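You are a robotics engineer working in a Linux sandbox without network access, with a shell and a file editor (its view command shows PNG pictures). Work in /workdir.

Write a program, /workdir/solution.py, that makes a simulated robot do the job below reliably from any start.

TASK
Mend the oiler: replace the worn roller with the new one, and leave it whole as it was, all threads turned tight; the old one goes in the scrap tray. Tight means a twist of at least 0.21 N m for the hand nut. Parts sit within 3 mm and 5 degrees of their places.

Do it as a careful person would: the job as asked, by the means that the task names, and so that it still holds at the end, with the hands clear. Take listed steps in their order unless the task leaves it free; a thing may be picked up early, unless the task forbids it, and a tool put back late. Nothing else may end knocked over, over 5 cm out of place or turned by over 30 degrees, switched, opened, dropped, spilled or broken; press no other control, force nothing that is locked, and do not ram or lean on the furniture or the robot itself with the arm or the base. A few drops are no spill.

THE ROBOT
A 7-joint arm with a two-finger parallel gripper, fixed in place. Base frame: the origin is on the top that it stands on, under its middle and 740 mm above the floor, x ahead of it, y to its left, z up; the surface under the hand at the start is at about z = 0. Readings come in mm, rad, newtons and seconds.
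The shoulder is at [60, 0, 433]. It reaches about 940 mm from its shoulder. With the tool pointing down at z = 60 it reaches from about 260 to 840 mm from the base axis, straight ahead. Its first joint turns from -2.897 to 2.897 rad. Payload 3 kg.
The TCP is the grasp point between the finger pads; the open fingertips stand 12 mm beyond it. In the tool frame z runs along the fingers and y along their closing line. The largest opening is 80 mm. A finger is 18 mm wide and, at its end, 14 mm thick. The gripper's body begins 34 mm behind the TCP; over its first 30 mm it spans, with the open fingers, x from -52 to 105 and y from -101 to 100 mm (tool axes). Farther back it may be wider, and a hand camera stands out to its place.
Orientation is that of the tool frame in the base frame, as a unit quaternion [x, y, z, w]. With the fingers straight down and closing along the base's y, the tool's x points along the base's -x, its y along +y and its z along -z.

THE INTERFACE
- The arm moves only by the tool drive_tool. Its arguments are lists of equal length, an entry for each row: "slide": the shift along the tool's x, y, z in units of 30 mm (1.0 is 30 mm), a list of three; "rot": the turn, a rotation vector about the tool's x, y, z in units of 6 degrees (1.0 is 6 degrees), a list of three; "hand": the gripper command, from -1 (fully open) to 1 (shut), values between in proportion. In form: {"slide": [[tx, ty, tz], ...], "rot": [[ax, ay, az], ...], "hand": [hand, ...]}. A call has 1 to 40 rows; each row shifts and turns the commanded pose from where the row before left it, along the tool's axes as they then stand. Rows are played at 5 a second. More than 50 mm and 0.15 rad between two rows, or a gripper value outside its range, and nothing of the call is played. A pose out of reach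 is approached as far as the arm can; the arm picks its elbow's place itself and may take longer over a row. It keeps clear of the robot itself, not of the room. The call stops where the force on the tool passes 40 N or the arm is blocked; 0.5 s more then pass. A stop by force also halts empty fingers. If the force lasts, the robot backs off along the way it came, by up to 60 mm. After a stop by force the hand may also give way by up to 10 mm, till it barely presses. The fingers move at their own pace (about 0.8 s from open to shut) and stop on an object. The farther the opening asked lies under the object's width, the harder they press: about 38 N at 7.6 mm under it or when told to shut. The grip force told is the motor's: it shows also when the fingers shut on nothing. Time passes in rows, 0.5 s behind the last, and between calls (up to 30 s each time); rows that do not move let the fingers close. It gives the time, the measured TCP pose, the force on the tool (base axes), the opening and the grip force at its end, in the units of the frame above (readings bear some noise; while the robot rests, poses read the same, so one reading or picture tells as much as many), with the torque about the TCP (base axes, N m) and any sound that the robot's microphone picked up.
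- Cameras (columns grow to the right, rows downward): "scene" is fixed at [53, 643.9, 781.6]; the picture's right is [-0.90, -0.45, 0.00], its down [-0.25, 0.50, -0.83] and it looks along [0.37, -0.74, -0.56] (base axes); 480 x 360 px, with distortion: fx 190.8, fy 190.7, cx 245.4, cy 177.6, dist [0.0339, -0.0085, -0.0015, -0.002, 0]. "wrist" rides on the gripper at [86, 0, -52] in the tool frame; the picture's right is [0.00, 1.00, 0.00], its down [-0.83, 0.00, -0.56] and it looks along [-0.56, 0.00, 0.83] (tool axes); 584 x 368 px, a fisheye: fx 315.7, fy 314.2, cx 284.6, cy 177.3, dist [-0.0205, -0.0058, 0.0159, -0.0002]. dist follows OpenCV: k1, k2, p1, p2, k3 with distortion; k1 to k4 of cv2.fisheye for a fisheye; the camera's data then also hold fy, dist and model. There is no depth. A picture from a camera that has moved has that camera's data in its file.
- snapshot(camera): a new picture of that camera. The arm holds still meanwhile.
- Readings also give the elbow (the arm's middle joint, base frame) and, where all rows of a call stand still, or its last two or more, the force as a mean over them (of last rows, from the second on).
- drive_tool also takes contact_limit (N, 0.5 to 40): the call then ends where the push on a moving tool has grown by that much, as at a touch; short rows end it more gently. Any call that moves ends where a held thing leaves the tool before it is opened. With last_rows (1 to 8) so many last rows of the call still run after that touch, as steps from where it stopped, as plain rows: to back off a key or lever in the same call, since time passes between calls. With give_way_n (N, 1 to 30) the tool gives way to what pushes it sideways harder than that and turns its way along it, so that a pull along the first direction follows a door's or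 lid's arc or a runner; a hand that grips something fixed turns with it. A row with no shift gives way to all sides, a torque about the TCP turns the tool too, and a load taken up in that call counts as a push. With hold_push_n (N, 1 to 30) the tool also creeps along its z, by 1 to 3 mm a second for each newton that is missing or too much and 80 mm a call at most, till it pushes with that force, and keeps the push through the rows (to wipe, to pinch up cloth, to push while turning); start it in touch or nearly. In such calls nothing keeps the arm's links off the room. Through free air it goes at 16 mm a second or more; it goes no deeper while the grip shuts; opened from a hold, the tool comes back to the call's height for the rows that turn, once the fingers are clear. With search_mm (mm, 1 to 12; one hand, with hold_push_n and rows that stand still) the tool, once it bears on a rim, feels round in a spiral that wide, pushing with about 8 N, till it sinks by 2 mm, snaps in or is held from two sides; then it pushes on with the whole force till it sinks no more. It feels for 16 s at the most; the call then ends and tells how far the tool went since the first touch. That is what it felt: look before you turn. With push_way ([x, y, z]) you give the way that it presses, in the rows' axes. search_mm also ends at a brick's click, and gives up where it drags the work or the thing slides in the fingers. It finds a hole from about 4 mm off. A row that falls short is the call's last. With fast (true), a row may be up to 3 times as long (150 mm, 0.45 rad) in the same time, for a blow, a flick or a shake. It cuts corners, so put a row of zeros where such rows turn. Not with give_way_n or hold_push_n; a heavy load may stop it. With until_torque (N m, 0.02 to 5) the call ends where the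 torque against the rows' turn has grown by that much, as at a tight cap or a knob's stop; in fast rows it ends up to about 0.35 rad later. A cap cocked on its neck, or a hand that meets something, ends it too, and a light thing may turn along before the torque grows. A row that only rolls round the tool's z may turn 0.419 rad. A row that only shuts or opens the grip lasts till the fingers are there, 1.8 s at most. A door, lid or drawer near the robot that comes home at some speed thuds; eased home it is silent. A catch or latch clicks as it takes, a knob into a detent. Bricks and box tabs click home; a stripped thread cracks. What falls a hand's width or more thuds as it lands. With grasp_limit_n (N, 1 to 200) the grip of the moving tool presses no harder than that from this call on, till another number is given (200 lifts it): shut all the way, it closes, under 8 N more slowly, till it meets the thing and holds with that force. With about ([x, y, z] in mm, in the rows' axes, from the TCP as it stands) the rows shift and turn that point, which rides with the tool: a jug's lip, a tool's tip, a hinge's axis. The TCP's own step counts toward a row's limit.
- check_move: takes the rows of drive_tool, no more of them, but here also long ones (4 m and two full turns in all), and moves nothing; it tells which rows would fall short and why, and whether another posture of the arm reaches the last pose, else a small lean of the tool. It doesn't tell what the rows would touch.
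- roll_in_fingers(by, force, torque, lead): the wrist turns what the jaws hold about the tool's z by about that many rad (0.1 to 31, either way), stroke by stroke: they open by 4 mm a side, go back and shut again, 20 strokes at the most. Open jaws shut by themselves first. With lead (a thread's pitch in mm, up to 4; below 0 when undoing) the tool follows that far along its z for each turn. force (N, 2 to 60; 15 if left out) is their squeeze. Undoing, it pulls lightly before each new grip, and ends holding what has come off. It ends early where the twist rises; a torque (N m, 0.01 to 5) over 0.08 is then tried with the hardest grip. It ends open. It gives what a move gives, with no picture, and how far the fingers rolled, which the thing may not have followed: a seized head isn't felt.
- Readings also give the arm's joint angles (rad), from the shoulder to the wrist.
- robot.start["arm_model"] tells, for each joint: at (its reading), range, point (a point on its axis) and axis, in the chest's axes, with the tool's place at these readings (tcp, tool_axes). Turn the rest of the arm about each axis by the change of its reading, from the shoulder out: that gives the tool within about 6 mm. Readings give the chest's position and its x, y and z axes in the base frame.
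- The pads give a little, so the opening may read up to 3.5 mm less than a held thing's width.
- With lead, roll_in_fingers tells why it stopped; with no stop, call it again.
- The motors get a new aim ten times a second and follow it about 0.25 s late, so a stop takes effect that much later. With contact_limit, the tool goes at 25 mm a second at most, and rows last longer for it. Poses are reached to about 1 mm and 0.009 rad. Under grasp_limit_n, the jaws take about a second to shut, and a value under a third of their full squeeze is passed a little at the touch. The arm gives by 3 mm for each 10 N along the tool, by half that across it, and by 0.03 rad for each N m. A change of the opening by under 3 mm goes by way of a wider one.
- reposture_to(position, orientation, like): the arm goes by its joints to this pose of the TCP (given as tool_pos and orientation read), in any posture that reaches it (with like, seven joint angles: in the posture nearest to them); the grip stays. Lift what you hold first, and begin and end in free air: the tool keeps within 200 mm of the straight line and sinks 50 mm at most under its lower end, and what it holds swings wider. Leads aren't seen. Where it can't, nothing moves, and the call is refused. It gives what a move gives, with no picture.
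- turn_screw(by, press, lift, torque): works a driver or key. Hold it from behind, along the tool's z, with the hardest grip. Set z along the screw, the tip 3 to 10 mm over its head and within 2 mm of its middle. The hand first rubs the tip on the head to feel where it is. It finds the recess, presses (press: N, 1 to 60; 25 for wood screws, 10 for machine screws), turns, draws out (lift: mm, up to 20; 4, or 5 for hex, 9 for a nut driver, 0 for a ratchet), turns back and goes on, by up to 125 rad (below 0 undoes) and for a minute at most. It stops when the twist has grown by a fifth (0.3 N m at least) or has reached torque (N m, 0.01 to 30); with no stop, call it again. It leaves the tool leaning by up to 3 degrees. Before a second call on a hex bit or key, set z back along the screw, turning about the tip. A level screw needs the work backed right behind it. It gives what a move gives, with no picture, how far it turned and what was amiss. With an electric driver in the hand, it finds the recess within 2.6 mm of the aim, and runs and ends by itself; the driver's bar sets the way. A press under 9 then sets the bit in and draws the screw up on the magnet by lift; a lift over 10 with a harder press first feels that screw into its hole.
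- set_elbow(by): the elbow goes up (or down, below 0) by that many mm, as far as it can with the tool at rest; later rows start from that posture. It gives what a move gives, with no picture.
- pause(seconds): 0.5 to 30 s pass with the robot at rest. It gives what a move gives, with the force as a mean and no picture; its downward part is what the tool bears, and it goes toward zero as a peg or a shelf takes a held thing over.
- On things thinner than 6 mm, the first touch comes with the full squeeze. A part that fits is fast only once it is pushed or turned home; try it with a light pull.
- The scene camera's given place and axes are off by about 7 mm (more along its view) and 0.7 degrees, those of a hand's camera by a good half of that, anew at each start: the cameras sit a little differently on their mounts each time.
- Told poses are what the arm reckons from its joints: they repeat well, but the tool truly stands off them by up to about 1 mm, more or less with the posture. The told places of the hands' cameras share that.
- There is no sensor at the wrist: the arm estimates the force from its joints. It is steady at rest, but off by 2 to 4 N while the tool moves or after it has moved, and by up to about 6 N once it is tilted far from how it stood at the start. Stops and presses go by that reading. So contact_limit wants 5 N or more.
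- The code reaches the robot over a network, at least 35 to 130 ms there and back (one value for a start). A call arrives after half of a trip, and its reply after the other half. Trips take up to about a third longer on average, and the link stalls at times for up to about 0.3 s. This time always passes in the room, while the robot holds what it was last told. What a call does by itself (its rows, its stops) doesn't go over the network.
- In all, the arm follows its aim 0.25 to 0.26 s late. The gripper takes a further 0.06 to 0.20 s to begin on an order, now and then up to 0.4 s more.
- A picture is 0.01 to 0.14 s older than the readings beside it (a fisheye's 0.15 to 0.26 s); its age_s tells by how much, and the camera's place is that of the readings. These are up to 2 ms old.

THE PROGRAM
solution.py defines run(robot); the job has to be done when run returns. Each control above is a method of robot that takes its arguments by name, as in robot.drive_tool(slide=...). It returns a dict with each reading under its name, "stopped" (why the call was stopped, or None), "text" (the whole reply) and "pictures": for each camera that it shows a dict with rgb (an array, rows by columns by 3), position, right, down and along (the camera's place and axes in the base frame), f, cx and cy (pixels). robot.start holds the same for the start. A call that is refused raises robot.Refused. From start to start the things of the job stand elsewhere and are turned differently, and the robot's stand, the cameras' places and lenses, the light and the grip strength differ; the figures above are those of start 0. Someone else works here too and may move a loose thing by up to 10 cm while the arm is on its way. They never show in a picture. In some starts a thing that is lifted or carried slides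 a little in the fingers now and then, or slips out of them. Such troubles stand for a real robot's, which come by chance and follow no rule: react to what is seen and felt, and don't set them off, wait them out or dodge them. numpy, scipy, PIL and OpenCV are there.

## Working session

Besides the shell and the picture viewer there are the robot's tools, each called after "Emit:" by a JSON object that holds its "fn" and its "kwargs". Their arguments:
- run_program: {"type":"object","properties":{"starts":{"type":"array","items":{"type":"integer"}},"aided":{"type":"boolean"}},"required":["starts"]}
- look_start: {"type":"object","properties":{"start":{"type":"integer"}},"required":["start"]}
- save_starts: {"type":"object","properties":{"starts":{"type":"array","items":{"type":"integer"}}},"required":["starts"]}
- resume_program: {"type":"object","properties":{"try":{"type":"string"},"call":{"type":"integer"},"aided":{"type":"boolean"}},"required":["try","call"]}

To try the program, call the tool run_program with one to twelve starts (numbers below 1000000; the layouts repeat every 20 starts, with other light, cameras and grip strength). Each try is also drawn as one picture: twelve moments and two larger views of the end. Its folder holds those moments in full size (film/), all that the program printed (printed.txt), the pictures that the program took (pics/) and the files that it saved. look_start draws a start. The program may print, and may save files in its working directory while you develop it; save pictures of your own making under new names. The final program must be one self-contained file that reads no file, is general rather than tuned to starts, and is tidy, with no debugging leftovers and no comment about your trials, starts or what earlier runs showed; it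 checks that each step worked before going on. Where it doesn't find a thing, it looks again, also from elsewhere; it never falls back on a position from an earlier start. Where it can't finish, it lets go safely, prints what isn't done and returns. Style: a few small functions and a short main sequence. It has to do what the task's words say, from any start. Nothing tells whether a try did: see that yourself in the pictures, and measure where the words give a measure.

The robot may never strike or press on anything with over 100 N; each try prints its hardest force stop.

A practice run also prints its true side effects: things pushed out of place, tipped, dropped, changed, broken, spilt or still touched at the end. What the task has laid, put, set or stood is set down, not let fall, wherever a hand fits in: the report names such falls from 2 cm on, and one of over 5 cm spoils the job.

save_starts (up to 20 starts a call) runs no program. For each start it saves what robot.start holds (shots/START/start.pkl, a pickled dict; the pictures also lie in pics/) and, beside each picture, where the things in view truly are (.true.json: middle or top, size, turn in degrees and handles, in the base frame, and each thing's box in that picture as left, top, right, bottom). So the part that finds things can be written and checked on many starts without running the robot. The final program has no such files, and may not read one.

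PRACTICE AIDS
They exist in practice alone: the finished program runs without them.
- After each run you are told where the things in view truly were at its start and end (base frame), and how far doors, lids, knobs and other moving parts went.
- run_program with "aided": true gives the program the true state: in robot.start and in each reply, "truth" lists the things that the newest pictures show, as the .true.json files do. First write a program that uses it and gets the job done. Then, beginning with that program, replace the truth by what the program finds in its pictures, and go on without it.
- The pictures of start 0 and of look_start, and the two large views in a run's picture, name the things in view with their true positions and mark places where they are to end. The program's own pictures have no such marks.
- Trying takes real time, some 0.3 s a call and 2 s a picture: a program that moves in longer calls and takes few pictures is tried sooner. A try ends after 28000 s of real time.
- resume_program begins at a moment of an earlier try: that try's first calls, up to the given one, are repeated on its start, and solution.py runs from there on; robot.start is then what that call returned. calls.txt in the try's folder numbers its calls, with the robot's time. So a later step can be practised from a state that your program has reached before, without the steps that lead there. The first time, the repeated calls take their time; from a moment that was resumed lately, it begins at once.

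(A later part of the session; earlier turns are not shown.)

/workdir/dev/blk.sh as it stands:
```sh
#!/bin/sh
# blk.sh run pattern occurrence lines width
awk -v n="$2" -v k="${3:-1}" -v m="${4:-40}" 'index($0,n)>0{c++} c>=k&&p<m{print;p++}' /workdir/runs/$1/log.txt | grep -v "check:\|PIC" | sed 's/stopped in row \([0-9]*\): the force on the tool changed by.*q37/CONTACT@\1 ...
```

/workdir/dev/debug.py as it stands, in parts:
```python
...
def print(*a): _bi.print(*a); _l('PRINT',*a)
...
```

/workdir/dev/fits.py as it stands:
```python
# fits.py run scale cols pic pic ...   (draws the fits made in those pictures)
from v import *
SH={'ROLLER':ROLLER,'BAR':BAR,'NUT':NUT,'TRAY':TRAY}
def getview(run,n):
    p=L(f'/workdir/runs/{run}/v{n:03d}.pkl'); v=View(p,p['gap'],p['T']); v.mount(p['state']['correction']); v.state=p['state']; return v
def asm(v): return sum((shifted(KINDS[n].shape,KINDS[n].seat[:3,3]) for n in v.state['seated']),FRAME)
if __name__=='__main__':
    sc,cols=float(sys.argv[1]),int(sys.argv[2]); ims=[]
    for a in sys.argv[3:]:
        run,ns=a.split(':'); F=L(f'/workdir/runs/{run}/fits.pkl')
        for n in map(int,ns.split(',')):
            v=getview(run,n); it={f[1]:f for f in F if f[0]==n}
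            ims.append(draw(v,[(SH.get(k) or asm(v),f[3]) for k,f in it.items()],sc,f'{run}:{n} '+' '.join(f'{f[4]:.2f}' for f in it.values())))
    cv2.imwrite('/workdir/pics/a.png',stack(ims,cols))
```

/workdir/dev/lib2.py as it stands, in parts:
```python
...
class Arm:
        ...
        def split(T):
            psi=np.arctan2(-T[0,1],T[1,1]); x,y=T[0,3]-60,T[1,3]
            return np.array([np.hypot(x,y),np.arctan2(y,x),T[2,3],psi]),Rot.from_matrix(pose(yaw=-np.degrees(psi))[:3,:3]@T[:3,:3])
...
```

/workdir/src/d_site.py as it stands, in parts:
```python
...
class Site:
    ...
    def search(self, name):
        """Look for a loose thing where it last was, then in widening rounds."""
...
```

```bash
cd /workdir && dev/blk.sh 016_start2 "persist ['second nut" 2 85 200 | grep -v "moved.*q 0.[0-4]"
```

```text
== persist ['second nut'] real 591
== take ['second nut'] real 591
 493.5 #277 drive n16 [329.4, 278.9, 84.6] F [-0.3, -0.6, 0.9] Tz 0.03 gap 47.8 0.0  
 494.8 #278 drive n1 [329.9, 279.4, 84.7] F [0.5, -1.5, 2.1] Tz 0.0 gap 51.0 0.0  
 locate NUT [329.45 277.46 10.92 44.9 0.04 0.07] moved [-0.72 -0.88 0.42 0.15 -0.01 -0.01] q 0.89
 496.2 #280 drive n2 [329.0, 278.0, 79.9] F [-0.5, -0.6, 2.0] Tz 0.12 gap 51.0 0.1  
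 500.1 #281 drive n17 10 [329.6, 277.8, 14.1] F [-1.4, -1.4, 1.0] Tz 0.23 gap 51.0 0.1  
 501.8 #282 drive n1 [329.7, 277.9, 14.2] F [-1.1, -1.2, 1.0] Tz 0.22 gap 26.8 38.0  
 504.8 #283 drive n12 20 [329.6, 277.4, 59.2] F [-0.3, -1.2, 2.6] Tz 0.0 gap 26.8 38.4  
 locate NUT [329.73 277.65 55.66 44.9 -0.07 0.23] moved [ 0.61 0.23 0.06 0.23 -0.07 0. ] q 0.86
 INHAND second nut [ 0.27 0.09 0.46 0.29 -0.22 -0.12] oil [-120.43 158.99 55.77 -0.01 -0.11 0.3 ] truth [([330.0, 277.0, 53.0], -66.0, 0), ([413.0, 363.0, 8.0], -123.0, 0)]
== enter [] real 609
== line_up [] real 609
 509.4 #286 drive n17 [584.0, 305.3, 155.3] F [-0.6, -1.4, 3.3] Tz -0.01 gap 26.8 38.3  
 locate NUT [584.04 305.71 151.51 44.91 0. -0.29] moved [ 0.06 0.19 -0.25 -0.16 0.05 0. ] q 0.89
 INHAND second nut [ 0.33 0.28 0.21 0.13 -0.17 -0.12] oil [ 79.41 -0.81 151.56 -0.01 -0.04 -0.21] truth [([584.0, 305.0, 149.0], -66.0, 1), ([413.0, 363.0, 8.0], -123.0, 0)]
 locate oiler [526.65 250.16 0.33 44.91 0.04 -0.06] moved [-0.34 0.56 0.33 0.01 -0. 0. ] q 0.78
== slip_on [] real 618
 511.6 #289 drive n3 [582.8, 306.1, 146.0] F [-0.8, -0.8, 1.6] Tz 0.1 gap 26.8 38.0  
 513.9 #290 drive n7 8 [583.6, 307.3, 135.9] F [-1.2, -0.5, 2.3] Tz 0.08 gap 26.8 37.4 CONTACT@7  
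 HEIGHT -4.7 part [ 0.91 0.33 -4.84 -0.01 -0.21 -0.41]
 locate NUT [583.89 307.93 131.85 44.9 0.29 -0.28] moved [ 0.32 0. -0.26 0.2 0.45 -0. ] q 0.86
 INHAND second nut [ 0.65 0.29 -0.05 0.33 0.28 -0.13] oil [ 80.89 0.9 131.91 -0.01 0.24 -0.21] truth [([583.0, 307.0, 129.0], -65.0, 0), ([413.0, 363.0, 8.0], -123.0, 0)]
 HEIGHT 7.5 part [ 0.89 0.9 7.41 -0.01 0.24 -0.21]
 515.4 #292 drive n1 [583.0, 306.3, 135.7] F [-0.9, 0.5, 2.1] Tz 0.06 gap 44.7 0.1  
 517.4 #293 drive n7 15 [583.0, 305.9, 155.8] F [-2.2, -2.0, 1.7] Tz 0.01 gap 44.7 0.0  
== straddle ['second nut'] real 628
 519.3 #294 drive n7 [584.4, 306.1, 166.0] F [0.4, 0.5, 2.1] Tz -0.02 gap 44.7 0.1  
 520.8 #295 drive n1 [584.4, 306.1, 166.0] F [0.3, 0.3, 2.9] Tz 0.01 gap 38.7 0.1  
 521.8 #296 drive n2 [583.6, 305.6, 158.0] F [0.1, -0.7, 3.1] Tz 0.15 gap 38.7 0.1  
 523.7 #297 drive n7 10 [583.4, 306.9, 136.3] F [0.2, -0.8, 2.7] Tz 0.07 gap 38.7 0.1  
 524.5 #298 drive n1 [583.3, 306.9, 136.4] F [0.6, -0.3, 2.7] Tz 0.05 gap 38.7 0.1  
 526.2 #299 drive n6 [583.6, 306.7, 136.0] F [-0.8, -1.6, 1.9] Tz 0.04 gap 38.7 0.0  
 527.2 #300 drive n1 [583.4, 307.3, 135.9] F [0.7, 2.5, 1.8] Tz 0.03 gap 27.0 18.3  
 530.0 #301 drive n11 [583.3, 307.7, 135.0] F [-1.4, 3.0, 2.2] Tz 0.19 gap 26.8 17.8  
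 531.4 #302 drive n1 [583.6, 306.2, 134.8] F [-1.7, -1.3, 2.6] Tz -0.01 gap 38.7 0.1  
 534.2 #303 drive n11 [583.7, 305.9, 135.4] F [-0.7, -0.4, 2.1] Tz -0.14 gap 38.7 0.0  
 535.2 #304 drive n1 [583.7, 307.3, 135.6] F [0.4, 3.3, 2.6] Tz -0.12 gap 26.8 18.6  
 537.9 #305 drive n11 [583.4, 307.5, 134.6] F [-1.0, 3.8, 4.2] Tz -0.08 gap 26.8 19.0  
 539.8 #306 drive n1 [583.4, 307.5, 134.6] F [-1.8, -0.9, 2.5] Tz 0.01 gap 38.7 0.2  
 542.8 #307 drive n11 [584.3, 305.9, 134.1] F [-0.7, -0.9, 2.8] Tz -0.03 gap 38.7 0.1  
 543.8 #308 drive n1 [583.2, 307.1, 134.0] F [-1.2, 1.8, 2.9] Tz -0.04 gap 26.8 19.1  
 546.6 #309 drive n11 [583.7, 307.0, 133.3] F [1.4, 1.7, 2.2] Tz 0.02 gap 26.8 19.2  
 548.0 #310 drive n1 [583.7, 305.9, 133.4] F [-0.3, -1.5, 2.6] Tz -0.05 gap 38.7 0.2  
 551.0 #311 drive n11 [583.9, 306.4, 133.6] F [-0.5, -0.6, 1.8] Tz -0.1 gap 38.7 0.0  
 552.2 #312 drive n1 [583.8, 307.3, 133.4] F [1.3, 1.8, 2.6] Tz -0.02 gap 26.8 18.7  
 554.9 #313 drive n11 [583.3, 307.4, 132.7] F [-2.4, 2.5, 2.3] Tz -0.06 gap 26.8 19.0  
 556.3 #314 drive n1 [583.3, 307.4, 132.7] F [-0.6, -0.5, 0.8] Tz -0.09 gap 38.7 0.0  
 559.1 #315 drive n11 [583.8, 305.8, 132.5] F [-0.2, -2.1, 3.1] Tz -0.09 gap 38.7 0.0  
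 560.0 #316 drive n1 [583.8, 307.2, 132.8] F [2.4, 2.4, 3.3] Tz -0.12 gap 26.8 19.2  
 562.8 #317 drive n11 [583.1, 307.5, 131.9] F [-1.6, 1.4, 1.2] Tz 0.03 gap 26.8 18.5  
 564.2 #318 drive n1 [583.6, 306.0, 132.1] F [-1.6, -1.9, 1.2] Tz 0.01 gap 38.7 0.1  
 567.0 #319 drive n11 [584.3, 305.3, 131.6] F [-0.8, -1.2, 2.3] Tz -0.05 gap 38.7 0.0  
 568.0 #320 drive n1 [583.3, 307.2, 131.3] F [-0.8, 2.3, 1.2] Tz -0.1 gap 26.8 18.9  
 570.8 #321 drive n11 [583.5, 307.1, 130.9] F [1.3, 3.3, 2.2] Tz 0.05 gap 26.8 19.6  
 572.2 #322 drive n1 [583.0, 306.2, 130.4] F [-0.6, -1.4, 3.7] Tz 0.03 gap 38.7 0.0  
 575.0 #323 drive n11 [583.7, 307.1, 131.2] F [1.0, -1.2, 1.9] Tz 0.09 gap 38.7 0.0  
 576.0 #324 drive n1 [583.6, 307.3, 130.9] F [-0.2, 4.0, 2.2] Tz 0.1 gap 26.8 18.3  
 578.7 #325 drive n11 [583.3, 307.3, 130.2] F [-3.7, 2.9, 2.7] Tz -0.03 gap 26.8 18.8  
 580.7 #326 drive n1 [583.3, 307.3, 130.1] F [-0.1, -1.5, 4.6] Tz 0.03 gap 38.7 0.0  
 583.5 #327 drive n11 [584.1, 306.5, 130.0] F [-1.5, -1.4, 3.0] Tz -0.09 gap 38.7 0.0  
 584.5 #328 drive n1 [584.0, 307.4, 129.7] F [1.0, 2.5, 3.5] Tz -0.1 gap 26.8 19.0  
 587.2 #329 drive n11 [583.2, 307.6, 129.1] F [-0.4, 1.5, 3.1] Tz 0.02 gap 26.8 18.7  
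 588.7 #330 drive n1 [583.5, 306.1, 129.1] F [0.8, -1.2, 2.4] Tz 0.04 gap 38.7 0.0  
 591.5 #331 drive n11 [583.1, 306.2, 128.7] F [-1.2, -1.4, 2.0] Tz -0.24 gap 38.7 0.1  
 592.6 #332 drive n1 [583.5, 307.3, 129.8] F [0.0, 1.9, 5.2] Tz -0.16 gap 26.8 19.2  
 594.6 #333 drive n7 [583.8, 307.3, 129.4] F [-1.5, 2.9, 4.8] Tz 0.02 gap 26.8 19.1  
 596.5 #334 drive n1 [583.8, 307.3, 129.4] F [-2.1, 0.0, 3.2] Tz 0.0 gap 38.7 0.0  
 598.8 #335 drive n9 15 [583.6, 306.4, 158.8] F [0.8, -0.3, 2.4] Tz -0.28 gap 38.7 0.0  
== tighten ['second nut'] real 754
== straddle ['second nut'] real 754
 601.2 #336 drive n9 [584.1, 306.2, 159.0] F [0.0, -0.8, 2.6] Tz 0.03 gap 38.7 0.0  
 602.0 #337 drive n1 [584.1, 306.1, 158.9] F [0.5, -0.6, 2.7] Tz 0.08 gap 38.7 0.1  
 602.9 #338 drive n2 [583.6, 306.8, 150.7] F [-0.4, -0.4, 2.5] Tz -0.07 gap 38.7 0.0  
 604.9 #339 drive n7 10 [584.0, 306.7, 129.2] F [-1.8, -2.1, 2.8] Tz 0.06 gap 38.7 0.1  
 632.0 #340 roll_ n0 8 25 1.25 0.38 [583.7, 306.1, 129.1] F [0.9, -0.6, 4.0] Tz -0.08 gap 42.6 0.0 the twist at the wrist rose to the torque asked for  ['fingers rolled: 3.63']
 634.3 #341 drive n9 15 [583.4, 305.8, 159.8] F [0.0, -1.2, 2.5] Tz -0.15 gap 42.6 0.0  
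== straddle ['second nut'] real 805
 636.5 #343 drive n7 [584.1, 306.8, 158.8] F [-0.4, -0.2, 3.2] Tz -0.05 gap 42.6 0.2  
 637.8 #344 drive n1 [584.0, 306.9, 158.8] F [0.2, 0.6, 2.9] Tz -0.08 gap 38.7 0.1  
```

```bash
cd /workdir && dev/blk.sh 016_start2 "== tighten" 1 24 230 | tail -16; echo; grep -h "passed its limit" runs/016_start*/log.txt | cut -c1-130; echo; dev/blk.sh 016_start0 "recover ['first nut" 2 22 200
```

```text
 632.0 #340 roll_ n0 8 25 1.25 0.38 [583.7, 306.1, 129.1] F [0.9, -0.6, 4.0] Tz -0.08 gap 42.6 0.0 the twist at the wrist rose to the torque asked for  ['fingers rolled: 3.63']
 634.3 #341 drive n9 15 [583.4, 305.8, 159.8] F [0.0, -1.2, 2.5] Tz -0.15 gap 42.6 0.0  
== straddle ['second nut'] real 805
 636.5 #343 drive n7 [584.1, 306.8, 158.8] F [-0.4, -0.2, 3.2] Tz -0.05 gap 42.6 0.2  
 637.8 #344 drive n1 [584.0, 306.9, 158.8] F [0.2, 0.6, 2.9] Tz -0.08 gap 38.7 0.1  
 638.7 #345 drive n2 [583.7, 306.1, 150.8] F [-1.5, 0.1, 1.0] Tz -0.02 gap 38.7 0.1  
 640.7 #346 drive n7 10 [584.4, 306.7, 128.7] F [0.1, -1.5, 1.6] Tz 0.05 gap 38.7 0.0  
 641.7 #347 drive n1 [583.5, 306.8, 128.6] F [-2.2, -0.8, 3.2] Tz -0.05 gap 26.8 38.4  
 642.8 #348 drive n3 [583.5, 306.8, 128.6] F [-4.5, -1.6, 2.8] Tz -0.21 gap 26.8 38.6  
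 644.0 #349 drive n3 [583.5, 307.1, 128.6] F [-2.4, -1.7, 2.8] Tz 0.17 gap 27.3 38.1 stopped in row 3: the force on the tool passed its limit at 40 N (the readings are from af  
PRINT The second nut: the wrist was stopped in a turn.
== recover ['second nut'] real 819
 645.0 #350 drive n1 [583.7, 307.0, 128.6] F [0.1, -2.5, 3.1] Tz -0.1 gap 42.1 0.1  
 648.1 #351 drive n13 25 [583.5, 307.1, 175.1] F [0.4, -2.4, 3.5] Tz -0.11 gap 42.1 0.0  
== off_seat ['second nut'] real 824
 651.8 #353 drive n15 [580.3, 332.5, 251.7] F [-1.1, -1.2, 4.4] Tz 0.06 gap 42.1 0.1  

 978.9 #569 drive n10 [399.1, -123.9, 132.4] F [-0.9, -0.4, 0.8] Tz 0.05 gap 27.0 19.0 stopped in row 7: the force on the tool pas
1006.0 #586 drive n10 [398.8, -124.4, 131.6] F [1.9, 1.8, 0.3] Tz -0.03 gap 27.4 20.6 stopped in row 6: the force on the tool pass
1034.1 #603 drive n10 [398.8, -124.3, 131.5] F [-0.8, -0.3, 0.2] Tz 0.32 gap 26.6 20.6 stopped in row 6: the force on the tool pas
1063.1 #620 drive n10 [399.1, -124.2, 131.2] F [0.4, 2.8, 3.1] Tz 0.15 gap 27.0 19.2 stopped in row 9: the force on the tool passe
 877.5 #468 roll_ n0 8 25 1.25 0.38 [477.8, 190.6, 128.8] F [1.1, 0.6, 0.8] Tz 0.07 gap 26.9 22.4 the force on the tool passed its
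 968.0 #508 drive n10 [477.6, 187.1, 131.3] F [1.2, -0.1, 0.3] Tz 0.14 gap 26.9 23.0 stopped in row 5: the force on the tool passe
 988.2 #521 drive n11 [477.3, 187.6, 130.7] F [0.1, -1.3, 1.0] Tz 0.28 gap 27.4 22.8 stopped in row 8: the force on the tool passe
1015.0 #538 drive n10 [477.2, 187.8, 130.1] F [-0.1, -0.5, 0.2] Tz 0.27 gap 26.9 22.6 stopped in row 6: the force on the tool pass
1034.2 #551 drive n11 [477.3, 187.1, 132.2] F [-1.5, -0.9, 1.9] Tz 0.07 gap 27.1 22.2 stopped in row 8: the force on the tool pass
1052.9 #564 drive n11 [477.4, 187.3, 130.9] F [-0.3, -1.2, 0.2] Tz 0.28 gap 26.7 21.1 stopped in row 7: the force on the tool pass
 150.8 #88 drive n1 [549.8, 34.4, 13.1] F [-0.9, -1.0, 0.2] Tz 0.0 gap 44.9 0.0 stopped in row 1: the force on the tool passed its
1003.7 #565 drive n10 [264.7, 398.8, 131.3] F [1.5, -2.0, 1.6] Tz 0.15 gap 26.6 20.6 stopped in row 8: the force on the tool passe
1049.3 #590 drive n10 [264.9, 399.4, 130.4] F [0.0, -0.5, 3.6] Tz 0.23 gap 26.6 20.6 stopped in row 7: the force on the tool passe
1070.8 #603 drive n11 [265.3, 398.2, 131.5] F [0.0, -1.9, 2.9] Tz 0.15 gap 26.6 20.2 stopped in row 8: the force on the tool passe
1115.1 #628 drive n10 [265.9, 399.0, 130.6] F [-0.5, -3.1, 1.9] Tz 0.27 gap 27.4 23.9 stopped in row 5: the force on the tool pass
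1144.8 #645 drive n10 [264.9, 398.8, 132.2] F [-0.2, -3.0, 1.8] Tz 0.23 gap 26.6 20.9 stopped in row 8: the force on the tool pass
 644.0 #349 drive n3 [583.5, 307.1, 128.6] F [-2.4, -1.7, 2.8] Tz 0.17 gap 27.3 38.1 stopped in row 3: the force on the tool passe
 790.0 #390 drive n3 [581.2, 244.6, 129.5] F [3.2, -2.5, 1.5] Tz -0.12 gap 26.9 38.9 stopped in row 3: the force on the tool passe
 895.8 #435 drive n3 [581.1, 244.7, 129.2] F [-1.3, -3.5, 2.7] Tz 0.11 gap 26.6 38.9 stopped in row 2: the force on the tool passe

== recover ['first nut'] real 1231
 962.8 #557 drive n1 [418.6, -105.5, 244.0] F [1.6, 1.2, -1.4] Tz -0.02 gap 54.8 0.0  
 964.4 #558 drive n5 25 [418.3, -105.7, 254.3] F [1.3, 0.1, -1.8] Tz -0.05 gap 54.8 0.1  
== off_seat ['first nut'] real 1232
 965.8 #560 drive n4 [417.5, -106.2, 244.2] F [0.6, 0.9, -1.0] Tz 0.07 gap 54.8 0.1  
 locate NUT [ 398.33 -124.07 128.92 -45.18 -0.22 -0.15] moved [-0.73 -0.65 4.31 -0.18 -0.21 0.01] q 0.84
 SEATED [-0.73 -0.65 4.31 -0.18 -0.21 0.01]
== straddle ['first nut'] real 1236
 969.2 #562 drive n11 [399.6, -124.1, 163.0] F [0.4, 2.0, 0.0] Tz -0.04 gap 54.8 0.0  
 970.3 #563 drive n1 [399.6, -124.1, 163.0] F [0.3, 1.8, -0.3] Tz 0.02 gap 39.6 0.1  
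 971.5 #564 drive n2 [399.6, -124.3, 154.7] F [-0.2, 1.0, -0.9] Tz -0.02 gap 39.6 0.0  
 973.4 #565 drive n7 10 [399.5, -124.1, 132.9] F [1.2, 0.2, 0.4] Tz 0.05 gap 39.6 0.0  
 974.1 #566 drive n1 [399.4, -124.1, 133.0] F [1.1, 0.2, 0.4] Tz 0.06 gap 39.6 0.1  
 976.1 #567 drive n7 [399.9, -124.5, 133.2] F [1.7, 0.5, 0.2] Tz 0.03 gap 39.6 0.1  
 977.0 #568 drive n1 [399.8, -124.1, 132.9] F [1.6, 0.2, 0.2] Tz 0.03 gap 26.6 19.2  
 978.9 #569 drive n10 [399.1, -123.9, 132.4] F [-0.9, -0.4, 0.8] Tz 0.05 gap 27.0 19.0 stopped in row 7: the force on the tool passed its limit at 40 N (the readings are from af  
PRINT The first nut: the wrist was stopped in a turn.
== recover ['first nut'] real 1250
 979.8 #570 drive n1 [399.1, -123.9, 132.3] F [0.3, 0.2, -0.6] Tz 0.01 gap 42.2 0.0  
 982.8 #571 drive n12 25 [398.6, -123.7, 175.0] F [2.2, 0.9, 1.1] Tz -0.04 gap 42.2 0.1  
== off_seat ['first nut'] real 1253
```

```bash
cd /workdir && grep -h -B1 "held thing left" runs/01[3456]_start*/log.txt | grep "held thing" | sed 's/stopped in row/row/; s/: the held.*q37 [^ ]* [^ ]*//' | cut -c1-140; echo; dev/blk.sh 016_start10 "persist ['pressure" 1 24 200; echo;  dev/blk.sh 016_start7 "== park" 2 22 200 | grep -v "q 0.[0-4]"
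```

```text
 234.7 #137 drive n19 [469.0, 236.7, 67.6] F [-0.6, -1.4, 1.4] Tz -0.09 gap 0.0 29.8 row 19 ['heard: thud']
 421.2 #416 drive n4 [544.0, 227.3, 86.5] F [-1.0, -1.9, -0.1] Tz -0.14 gap 0.0 29.4 row 4 
 265.7 #147 drive n21 [407.6, 52.3, 92.6] F [-1.4, 0.0, -0.2] Tz -0.06 gap 0.0 29.1 row 21 ['heard: thud']
 344.8 #197 drive n9 20 [342.9, -307.1, 70.7] F [-2.4, 1.3, -0.5] Tz -0.08 gap 0.0 34.1 row 9 
 838.8 #1115 drive n9 20 [425.7, -305.1, 72.4] F [-2.2, 0.1, -1.2] Tz -0.12 gap 0.0 34.0 row 9 
 133.7 #77 drive n30 [359.6, 383.3, 140.2] F [0.9, -0.9, 0.2] Tz 0.19 gap 0.0 33.2 row 28 ['heard: thud']
 536.7 #583 drive n11 8 [315.3, 224.0, 54.0] F [0.3, 0.7, 1.0] Tz -0.27 gap 0.0 30.4 row 7 
 511.4 #294 drive n27 25 [417.8, -297.8, 175.0] F [-1.1, 1.2, -1.0] Tz 0.12 gap 0.0 33.9 row 27 
 142.7 #79 drive n11 8 [358.4, 383.8, 28.6] F [-0.1, 1.3, 0.3] Tz 0.09 gap 0.0 32.1 row 10 
 507.0 #278 drive n15 [429.9, 107.3, 168.0] F [1.3, 0.4, 0.5] Tz -0.09 gap 0.0 32.8 row 7 
 312.2 #176 drive n29 [754.1, 216.7, 171.0] F [0.2, 1.4, -0.5] Tz -0.11 gap 0.0 30.4 row 20 ['heard: thud']
 282.1 #161 drive n18 [25.7, 514.1, 81.8] F [0.0, -1.1, 0.7] Tz 0.14 gap 0.0 34.8 row 18 ['heard: thud, thud, thud']
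 330.1 #192 drive n12 20 [374.3, 256.3, 60.6] F [-0.1, -2.2, 1.0] Tz 0.09 gap 0.0 29.2 row 8 
 508.4 #306 drive n12 20 [505.6, 46.2, 56.2] F [-0.7, 0.2, 0.4] Tz 0.12 gap 0.0 27.8 row 11 
 422.2 #226 drive n15 [315.3, 328.7, 170.5] F [0.2, 0.7, 3.1] Tz -0.21 gap 0.0 29.1 row 9 ['heard: thud']
 445.0 #243 drive n15 [314.3, 309.2, 170.2] F [0.8, 0.7, 1.5] Tz -0.19 gap 0.0 29.7 row 8 
 588.4 #353 drive n40 [46.9, 443.1, 330.6] F [0.4, -2.0, 1.8] Tz 0.07 gap 0.0 26.3 row 15 
 238.3 #131 drive n27 [428.9, -14.7, 69.7] F [0.8, -0.1, -0.4] Tz -0.07 gap 0.0 30.0 row 27 
 423.7 #251 drive n12 20 [644.9, -54.1, 61.1] F [1.1, 0.9, 0.2] Tz 0.08 gap 0.0 21.1 row 9 

== persist ['pressure roller'] real 360
== take ['pressure roller'] real 360
 265.5 #153 drive n8 [244.6, 394.0, 144.4] F [0.2, 1.5, 0.5] Tz 0.09 gap 47.8 0.0  
 266.5 #154 drive n1 [244.7, 394.2, 144.4] F [0.0, 1.7, 0.5] Tz 0.07 gap 63.8 0.2  
 267.5 #155 drive n2 [245.3, 394.7, 138.7] F [0.8, -0.1, 0.0] Tz 0.1 gap 63.8 0.0  
 270.9 #156 drive n14 10 [245.4, 394.2, 84.5] F [0.4, -0.3, 0.2] Tz 0.13 gap 63.8 0.1  
 272.7 #157 drive n1 [245.4, 394.3, 84.7] F [-0.1, -0.7, 0.1] Tz 0.12 gap 39.8 45.0  
 275.9 #158 drive n13 20 [245.1, 394.2, 134.9] F [1.1, -0.9, -6.1] Tz -0.05 gap 39.8 45.7  
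 locate ROLLER [245.15 399.11 129.22 89.92 -0.43 0.09] moved [-0.21 -0.23 0.05 0.22 -0.56 -0.12] q 0.81
 INHAND pressure roller [-0.08 -0.06 0.83 0.23 -0.54 -0.42] oil [ -0.26 0.02 129.44 -0.11 -0.48 0.14] truth [([245.0, 400.0, 129.0], -90.0, 0)]
== park [] real 371
 282.1 #161 drive n18 [25.7, 514.1, 81.8] F [0.0, -1.1, 0.7] Tz 0.14 gap 0.0 34.8 stopped in row 18: the held thing left the tool; the commanded pose is now the measured on  ['heard: thud, thud, thud'
!! MISHAP in park : the arm was stopped on its way
PRINT The pressure roller: the arm was stopped on its way.
== recover ['pressure roller'] real 377
 283.1 #162 drive n1 [25.7, 514.1, 81.8] F [0.2, -1.0, 0.6] Tz 0.14 gap 15.0 0.1  
 288.1 #163 drive n22 25 [25.7, 513.9, 175.0] F [0.1, -0.5, -1.7] Tz -0.01 gap 15.0 0.1  
 290.1 #165 drive n6 [28.5, 537.2, 173.8] F [0.8, -0.6, 0.3] Tz 0.09 gap 15.0 0.0  
 294.4 #168 drive n17 [24.1, 514.7, 312.9] F [-0.1, 1.2, 0.4] Tz 0.18 gap 15.0 0.1  
 297.7 #171 drive n11 [199.5, 519.0, 292.7] F [-0.1, -0.5, 1.4] Tz 0.14 gap 15.0 0.0  

== park [] real 334
 238.3 #131 drive n27 [428.9, -14.7, 69.7] F [0.8, -0.1, -0.4] Tz -0.07 gap 0.0 30.0 stopped in row 27: the held thing left the tool; the commanded pose is now the measured on  
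!! MISHAP in park : the arm was stopped on its way
PRINT The second nut: the arm was stopped on its way.
== recover ['second nut'] real 340
 239.2 #132 drive n1 [428.9, -14.7, 69.7] F [0.5, -0.2, 0.2] Tz 0.02 gap 14.9 0.0  
 245.0 #133 drive n25 25 [428.3, -14.6, 174.7] F [0.9, 0.8, -1.8] Tz -0.09 gap 14.9 0.1  
 247.1 #135 drive n7 [447.0, -16.2, 180.2] F [-1.1, 1.6, 1.5] Tz 0.07 gap 14.9 0.1  
 locate NUT [462.23 3.05 10.55 177.62 0.07 0.1 ] moved [-0.46 0.21 0.05 0.1 0.07 -0. ] q 0.83
== persist ['oil bar'] real 348
== take ['oil bar'] real 348
 249.8 #138 drive n8 [550.8, 145.4, 177.3] F [-0.1, 0.0, 1.3] Tz -0.07 gap 14.9 0.0  
 251.0 #139 drive n1 [550.8, 145.2, 177.2] F [0.4, 0.1, 1.6] Tz -0.08 gap 54.0 0.0  
 252.0 #140 drive n2 [549.9, 145.5, 172.1] F [0.7, 0.1, 0.7] Tz -0.05 gap 54.0 0.0  
 254.6 #141 drive n10 10 [549.9, 145.0, 138.2] F [-1.0, -0.1, 1.5] Tz -0.08 gap 54.0 0.0  
 255.8 #142 drive n1 [549.9, 145.0, 138.1] F [0.1, -0.3, 2.1] Tz -0.05 gap 29.8 39.2  
 258.1 #143 drive n9 20 [550.2, 145.2, 168.3] F [0.2, 0.0, -1.8] Tz 0.05 gap 29.8 38.9  
 locate BAR [550.45 145.69 166.83 0.01 0.2 0.26] moved [ 0.43 0.11 -0.38 0.22 0.19 -0.08] q 0.79
 INHAND oil bar [ 0.26 0.49 -0.47 0.15 0.07 0.04] oil [ 0.73 0.33 166.72 -0.08 0.19 0.22] truth [([550.0, 145.0, 157.0], 0.0, 0)]
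== park [] real 358
```

```bash
cd /workdir && cat > dev/slips.py <<'E'
import glob,re,sys,pickle,numpy as np
for f in sorted(glob.glob(f'/workdir/runs/{sys.argv[1]}_start*/log.txt')):
    L=open(f).read().split('\n'); d=f[:-8]
    for i,l in enumerate(L):
        if 'held thing left' in l:
            name=[m for m in L[:i] if m.startswith('== persist')][-1].split("'")[1]; tn='hand nut' if 'nut' in name else name
            at=np.array(eval(re.search(r'\[[^\]]*\]',l).group())); seen=None
            for m in L[i:i+150]:
                if 'PIC' in m:
                    p=pickle.load(open(f"{d}/v{int(m.split()[1]):03d}.pkl",'rb')); st=p['state']
                    oth=[T[:2,3] for k,T in st['loose'].items() if k!=name and 'nut' in k]+[(st['oiler']@[s,0,0,1])[:2] for k,s in(('first nut',-80),('second nut',80)) if k in st['seated'] and k!=name]
                    c=[t for t in p['truth'] or [] if t['name']==tn and 'centre' in t and (tn!='hand nut' or all(np.linalg.norm(t['centre'][:2]-o)>8 for o in oth))]
                    if c: t=c[0]; seen=(t['centre'],t.get('tilt'),'dist',round(np.linalg.norm(t['centre'][:2]-at[:2])),'oil',(np.linalg.inv(st['oiler'])@np.r_[t['centre'],1])[:2].round()); break
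            print(d.split('/')[-1],name,at,seen)
E
python3 dev/slips.py '01[3456]'
```

```text
014_start11 second nut [469.  236.7  67.6] ([470.0, 234.0, 8.0], 0, 'dist', 3, 'oil', array([198.,  77.]))
014_start11 new roller [544.  227.3  86.5] ([568.0, 250.0, 21.0], 0, 'dist', 33, 'oil', array([279.,  19.]))
014_start13 oil bar [407.6  52.3  92.6] ([412.0, 61.0, 24.0], 0, 'dist', 10, 'oil', array([-302.,   89.]))
014_start13 worn roller [ 342.9 -307.1   70.7] ([325.0, -286.0, 21.0], 0, 'dist', 28, 'oil', array([-118., -218.]))
014_start13 new roller [ 425.7 -305.1   72.4] ([447.0, -326.0, 21.0], 0, 'dist', 30, 'oil', array([  -3., -160.]))
014_start4 first nut [359.6 383.3 140.2] ([373.0, 368.0, 8.0], 0, 'dist', 20, 'oil', array([-127.,  124.]))
014_start7 new roller [315.3 224.   54. ] ([348.0, 192.0, 20.0], 85, 'dist', 46, 'oil', array([-202.,   47.]))
015_start13 new roller [ 417.8 -297.8  175. ] None
015_start4 first nut [358.4 383.8  28.6] ([354.0, 386.0, 8.0], 0, 'dist', 5, 'oil', array([-146.,  141.]))
015_start4 pressure roller [429.9 107.3 168. ] ([420.0, -51.0, 21.0], 0, 'dist', 159, 'oil', array([ -79., -296.]))
015_start7 worn roller [754.1 216.7 171. ] ([732.0, 234.0, 20.0], 101, 'dist', 28, 'oil', array([182.,  89.]))
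016_start10 pressure roller [ 25.7 514.1  81.8] ([139.0, 762.0, -719.0], 0, 'dist', 273, 'oil', array([363., 107.]))
016_start12 new roller [374.3 256.3  60.6] ([399.0, 272.0, 21.0], 0, 'dist', 29, 'oil', array([-76., 115.]))
016_start12 second nut [505.6  46.2  56.2] ([505.0, 47.0, 8.0], 0, 'dist', 1, 'oil', array([-161., -118.]))
016_start16 new roller [315.3 328.7 170.5] ([345.0, 274.0, 21.0], 0, 'dist', 62, 'oil', array([-112., -145.]))
016_start16 new roller [314.3 309.2 170.2] ([327.0, 276.0, 21.0], 0, 'dist', 36, 'oil', array([-123., -131.]))
016_start16 oil bar [ 46.9 443.1 330.6] ([-1.0, 413.0, 24.0], 0, 'dist', 57, 'oil', array([-258.,  198.]))
016_start7 second nut [428.9 -14.7  69.7] ([464.0, 3.0, 8.0], 180, 'dist', 39, 'oil', array([ -86., -142.]))
016_start7 pressure roller [644.9 -54.1  61.1] ([650.0, -56.0, 21.0], 0, 'dist', 5, 'oil', array([ 100., -202.]))
```

```bash
cd /workdir && dev/blk.sh 016_start18 "persist ['new" 1 30 190 | grep -v "q 0.[0-3]"; echo; dev/blk.sh 016_start15 "persist ['pressure" 2 40 190 | tail -16;  dev/blk.sh 016_start16 "== park" 2 8 230
```

```text
== persist ['new roller'] real 500
== take ['new roller'] real 500
 422.7 #226 drive n19 [271.2, -168.4, 95.9] F [2.3, 3.4, -0.2] Tz -0.13 gap 57.6 0.1  
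 423.7 #227 drive n1 [271.1, -168.5, 95.9] F [2.3, 2.4, 0.4] Tz -0.11 gap 63.6 0.0  
!! MISHAP in take : the new roller is not where it was
PRINT The new roller: the new roller is not where it was.
== recover ['new roller'] real 507
 425.2 #229 drive n1 [271.1, -168.4, 95.9] F [2.4, 2.5, -0.1] Tz -0.15 gap 78.4 0.1  
 429.6 #230 drive n19 25 [270.7, -168.9, 174.9] F [2.3, 0.7, -1.4] Tz -0.23 gap 78.4 0.2  
 433.6 #232 drive n16 [293.5, -146.8, 172.4] F [0.3, 2.1, 0.3] Tz 0.27 gap 78.4 0.1  
 locate ROLLER [249.68 -92.95 20.19 66.41 0.05 -0.06] moved [-2.16 -0.06 -0.81 -0.06 0.05 -0.13] q 0.84
== take ['new roller'] real 516

 465.7 #277 drive n7 8 [545.7, 194.9, 130.0] F [0.2, 1.7, -4.8] Tz -0.11 gap 39.8 40.9  
 468.5 #278 drive n14 5 [543.9, 194.4, 130.3] F [0.9, 1.4, -4.1] Tz 0.01 gap 39.8 40.8 CONTACT@11  
 470.1 #279 drive n5 10 [546.3, 194.5, 124.5] F [-0.4, 0.2, -2.9] Tz -0.07 gap 39.8 40.9  
 471.4 #280 drive n4 10 [546.7, 194.8, 118.9] F [-1.5, -1.5, -2.5] Tz -0.27 gap 39.8 41.2  
 locate ROLLER [551.16 194.71 112.2 0.36 -1.73 -0.72] moved [-0.48 0.03 1.43 -0.56 -1.8 0.43] q 0.71
 INHAND pressure roller [-0.54 -0.08 -0.2 -0.7 -1.76 0.46] oil [ 0.47 0.65 113.24 0.15 -1.73 -0.74] truth [([550.0, 195.0, 112.0], 0.0, 1)]
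 HEIGHT 36.5 part [ 0.47 0.65 34.24 0.15 -1.73 -0.74]
 473.6 #282 drive n10 10 [546.2, 194.6, 105.8] F [2.0, -0.6, -3.9] Tz -0.27 gap 39.8 40.7 CONTACT@5  
PRINT The pressure roller: it stuck on the way down.
== recover ['pressure roller'] real 557
 477.6 #283 drive n17 25 [546.0, 195.5, 175.1] F [1.3, 0.4, -5.2] Tz -0.15 gap 39.8 41.3  
== enter [] real 561
== line_up [] real 561
 479.2 #285 drive n5 [545.7, 194.2, 144.4] F [0.8, 0.0, -3.9] Tz -0.07 gap 39.8 40.9  
 locate ROLLER [550.65 194.4 136.21 0.39 -0.83 -0.32] moved [ 0.03 0.28 -0.04 -0.31 -1.01 0.13] q 0.77
 INHAND pressure roller [-0.03 0.16 -1.67 -0.45 -0.97 0.17] oil [ -0.04 0.36 137.25 0.18 -0.83 -0.34] truth [([549.0, 195.0, 137.0], 0.0, 1)]
== park [] real 358
 267.9 #144 drive n28 [477.5, 386.3, 70.4] F [-0.8, -0.3, 2.6] Tz -0.07 gap 26.4 38.1  
 locate NUT [477.68 385.32 65.27 45.03 -0.86 -0.14] moved [ 0.55 -1.05 -0.58 -0.17 -0.85 0. ] q 0.91
 INHAND second nut [-0.57 -0.85 -1.13 -0.5 -0.83 0.01] oil [ 60.35 -160.26 64.53 -0.08 -0.84 -0.17] truth [([124.0, 400.0, 8.0], -12.0, 0), ([478.0, 386.0, 62.0], 92.0, 0)]
 269.5 #146 drive n2 [477.5, 386.1, 65.1] F [0.8, -1.4, 0.9] Tz 0.01 gap 26.4 37.2  
 273.1 #147 drive n14 8 [477.3, 386.0, 15.5] F [-1.0, -0.5, 3.1] Tz 0.04 gap 26.4 37.6 CONTACT@14  
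 274.1 #148 drive n1 [477.2, 386.0, 15.4] F [-0.9, -0.2, 3.0] Tz 0.03 gap 45.6 0.1  
```

```bash
cd /workdir && grep -n "PIC\|^==\|locate NUT" runs/016_start7/log.txt | sed -n "/recover \['second/,\$p" | awk 'NR<4 || /second nut/ || f {print} /persist ..second/{f=1}' | cut -c1-110 | head -22; cd dev; python3 fits.py 1 3 016_start7:12,13,34,35,36,37 2>&1 | tail -1
```

```text
146:== recover ['second nut'] real 340
150:       PIC 12
151:       locate NUT [462.23   3.05  10.55 177.62   0.07   0.1 ] moved [-0.46  0.21  0.05  0.1   0.07 -0.  ] 
370:== persist ['second nut'] real 627
371:== take ['second nut'] real 627
374:       PIC 39
375:       locate NUT [460.04   3.13   9.8   -2.38  -0.06  -0.04] moved [-2.2  -0.01 -0.75  0.06  0.01  0.01] 
380:       PIC 40
381:       locate NUT [459.78   3.4   54.04  -2.5   -3.2    0.11] moved [-0.39  0.55 -1.31  0.1  -3.2  -0.01] 
382:       locate NUT [461.03   3.42  53.17  -2.46  -4.19   0.56] moved [ 0.87  0.63 -2.18  0.56 -4.19  0.05] 
383:       locate NUT [460.99   3.33  53.22  -2.47  -4.22   0.3 ] moved [-0.24  0.53 -2.12  0.31  5.78 -0.02] 
384:       locate NUT [461.1    2.99  56.6   -2.53  11.59  -1.43] moved [ 1.41  0.2   1.39 -1.43  1.59 -0.  ] 
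385:       locate NUT [461.06   2.87  56.38  -2.43 -16.66   0.52] moved [-0.22  0.08  1.03  0.54  5.34 -0.01] 
386:       locate NUT [471.16   2.48  54.8   -2.56  25.84  -0.17] moved [11.93  0.14  3.78 -0.16  3.84 -0.02] 
387:       locate NUT [462.29   2.84  57.72  -2.36 -29.67   0.27] moved [0.92 0.11 1.63 0.34 5.33 0.03] q 0.4
388:       locate NUT [455.83   3.28  58.72  -2.57  34.62   1.14] moved [-3.15  0.26  0.78  1.15 -0.38 -0.  ] 
389:       locate NUT [466.7    2.81  57.66  -2.37 -54.02   0.69] moved [ 3.08  0.26 -1.85  0.77 -4.02  0.  ] 
390:       locate NUT [460.29   3.34  52.74  -2.59  51.79   0.17] moved [ 5.23  0.52 -0.44  0.18  1.79  0.01] 
392:== enter [] real 654
393:== line_up [] real 654
395:       PIC 41
396:       locate NUT [633.41 145.97 151.38   0.45   0.38   0.61] moved [ 4.15  0.3  -0.07  0.29  0.2  -0.  ] 
```

View /workdir/pics/a.png

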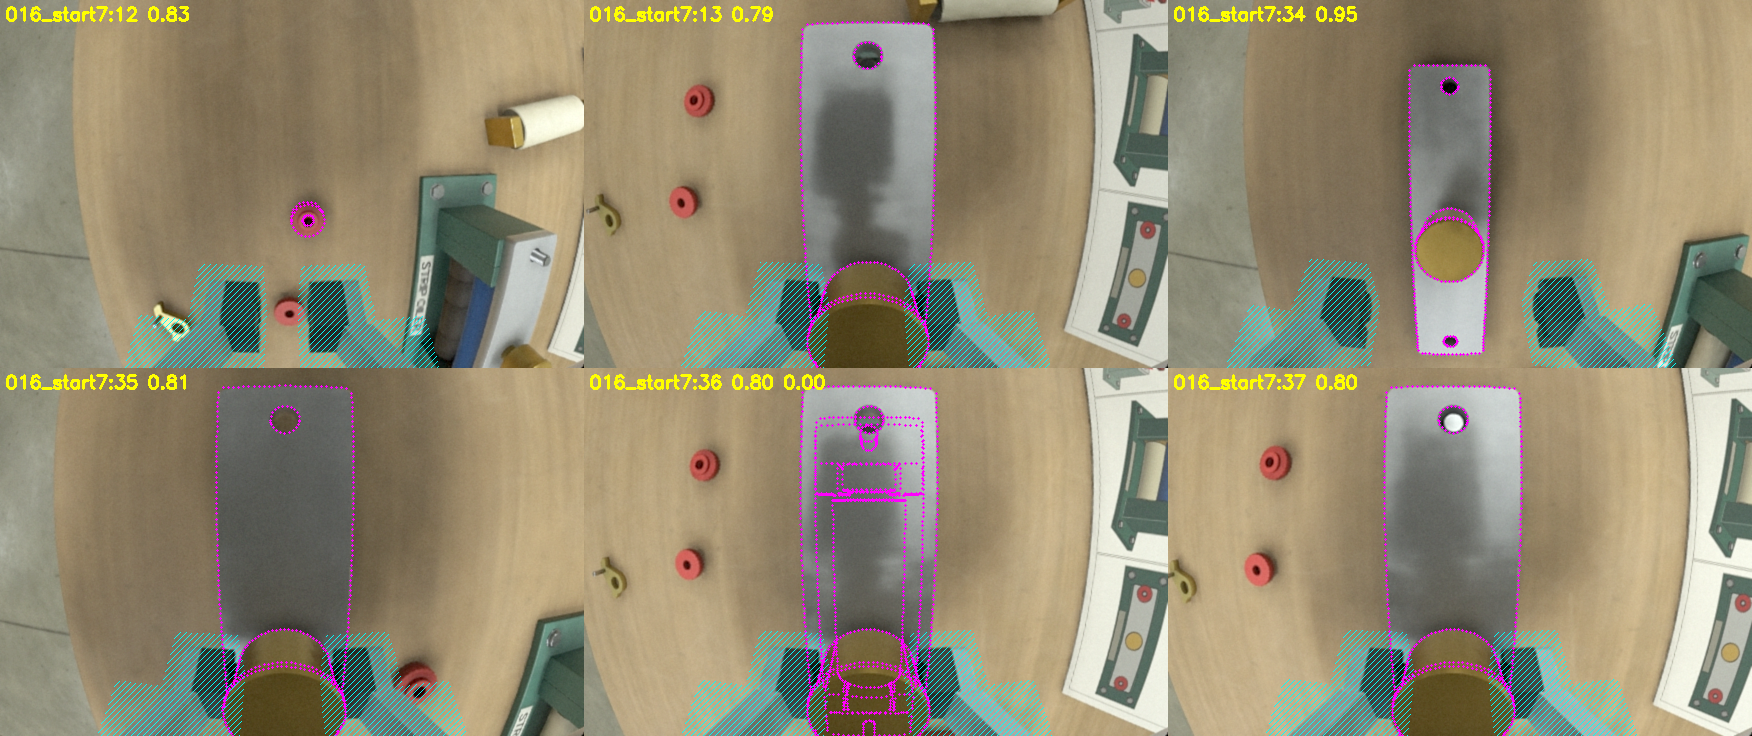

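```bash
cd /workdir && awk '/recover \[.new/{c++} c>=1' runs/016_start18/log.txt | uniq -c | cut -c1-200 | sed -n 8,30p; python3 - <<'E'
import glob,collections,numpy as np
d=collections.defaultdict(list)
for f in glob.glob('/workdir/runs/016_start*/log.txt'):
    L=open(f).read().split('\n'); ctx=''
    for i,l in enumerate(L):
        if l.startswith('=='): ctx=l.split()[1]
        if 'INHAND' in l and 'PIC' in L[i-2]: d[(' '.join(l.split()[1:3]).replace('first ','').replace('second ',''),ctx)].append(float(L[i-1].split()[-1]))
        elif 'INHAND' in l: print(f[14:25],ctx,l[7:60],[m.split()[-1] for m in L[i-10:i] if 'locate' in m][-5:])
for k in sorted(d): print(k,len(d[k]),np.percentile(d[k],[0,50]))
E
```

```text
      1        check: would fall short: row 4, 5, 6 (row 4: joint 2, 4 at its end (1 is at the shoulder); short by 12.0 mm and 0.297
      1        check: would fall short: row 4, 5 (row 4: joint 4 at its end (1 is at the shoulder); short by 15.0 mm and 0.227 rad; 
      1        check: would fall short: row 4, 5 (row 4: joint 2, 4 at its end (1 is at the shoulder); short by 11.0 mm and 0.262 ra
      1        check: would fall short: row 4, 5, 6 (row 4: joint 4 at its end (1 is at the shoulder); short by 9.0 mm and 0.157 rad
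      1        check: would fall short: row 4, 5 (row 4: joint 2, 4 at its end (1 is at the shoulder); short by 12.0 mm and 0.297 ra
      1        check: would fall short: row 4, 5 (row 4: joint 4 at its end (1 is at the shoulder); short by 15.0 mm and 0.227 rad; 
      1        check: would fall short: row 4, 5 (row 4: joint 2, 4 at its end (1 is at the shoulder); short by 8.0 mm and 0.157 rad
      1        check: would fall short: row 4, 6 (row 4: joint 4 at its end (1 is at the shoulder); short by 3.0 mm and 0.052 rad; n
      1        check: would fall short: row 4, 5, 6 (row 4: joint 4 at its end (1 is at the shoulder); short by 8.0 mm and 0.122 rad
      1        check: would fall short: row 4, 5, 6 (row 4: joint 4 at its end (1 is at the shoulder); short by 21.0 mm and 0.384 ra
      1        check: would fall short: row 4, 5, 6, 7 (row 4: joint 4 at its end (1 is at the shoulder); short by 8.0 mm and 0.175 
      1        check: would fall short: row 3, 4, 5 (row 3: joint 4 at its end (1 is at the shoulder); short by 5.0 mm and 0.07 rad;
      1        check: would fall short: row 4, 5, 6 (row 4: joint 4 at its end (1 is at the shoulder); short by 6.0 mm and 0.105 rad
      1        check: would fall short: row 4, 5, 6 (row 4: joint 4 at its end (1 is at the shoulder); short by 16.0 mm and 0.349 ra
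      1        check: would fall short: row 4, 5, 6, 7, 8 (row 4: joint 4 at its end (1 is at the shoulder); short by 10.0 mm and 0.
      1        check: would fall short: row 3, 4, 5, 6 (row 3: joint 4 at its end (1 is at the shoulder); short by 4.0 mm and 0.07 r
      1        check: would fall short: row 4, 5, 6, 7, 8 (row 4: joint 4 at its end (1 is at the shoulder); short by 8.0 mm and 0.1
      1        check: would fall short: row 3, 4, 5, 6 (row 3: joint 4 at its end (1 is at the shoulder); short by 5.0 mm and 0.087 
      1        check: would fall short: row 4, 5, 6, 7 (row 4: joint 4 at its end (1 is at the shoulder); short by 10.0 mm and 0.192
      1        check: would fall short: row 4, 5, 6, 7 (row 4: joint 4 at its end (1 is at the shoulder); short by 17.0 mm and 0.332
      1        check: would fall short: row 4, 5, 6, 7 (row 4: joint 4 at its end (1 is at the shoulder); short by 7.0 mm and 0.105 
      1        check: would fall short: row 4, 5, 6, 7 (row 4: joint 4 at its end (1 is at the shoulder); short by 11.0 mm and 0.157
      1        check: would fall short: row 5, 6, 7 (row 5: joint 4 at its end (1 is at the shoulder); short by 16.0 mm and 0.314 ra
016_start2/ take INHAND new roller [-60.86   0.75  15.71  16.38  35.74 ['0.0', '0.21', '0.0', '0.34', '0.02']
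016_start2/ park INHAND new roller [-59.67   0.19  16.59  18.09  34.04 ['0.34', '0.34', '0.0', '0.32', '0.01']
016_start7/ hang_in INHAND new roller [-0.18  0.63 -0.55  0.    0.66  0.1 ['0.63', '0.62', '0.67']
016_start7/ take INHAND second nut [10.67  0.05 -0.5  -0.05 25.84  0.0 ['0.63', '0.4', '0.48', '0.35', '0.38']
016_start7/ line_up INHAND second nut [14.31  1.33  1.2  -0.33 24.17  0.0 ['0.48', '0.35', '0.38', '0.49', '0.75']
016_start7/ line_up INHAND second nut [28.64  3.2  -0.59 -0.4  22.36  0.1 ['0.4', '0.67']
016_start7/ line_up INHAND second nut [21.97  5.41 -3.02  0.25 24.93 -0.0 ['0.42', '0.65']
016_start7/ line_up INHAND second nut [41.88  4.25 -5.7   0.19 22.18 -0.1 ['0.62', '0.73']
('new roller', 'hang_in') 8 [0.66 0.7 ]
('new roller', 'line_up') 9 [0.76 0.79]
('new roller', 'park') 7 [0.7  0.76]
('new roller', 'take') 19 [0.68 0.81]
('nut', 'line_up') 16 [0.66 0.9 ]
('nut', 'park') 23 [0.86 0.9 ]
('nut', 'slip_on') 15 [0.86 0.9 ]
('nut', 'straddle') 24 [0.81 0.87]
('nut', 'take') 15 [0.86 0.91]
('oil bar', 'line_up') 9 [0.78 0.81]
('oil bar', 'park') 12 [0.8  0.83]
('oil bar', 'slip_on') 9 [0.74 0.82]
('oil bar', 'take') 22 [0.79  0.825]
('pressure roller', 'hang_in') 10 [0.7   0.735]
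('pressure roller', 'line_up') 10 [0.77 0.81]
('pressure roller', 'park') 11 [0.79 0.83]
('pressure roller', 'take') 21 [0.77 0.82]
('worn roller', 'park') 3 [0.81 0.82]
('worn roller', 'take') 25 [0.69 0.79]
```

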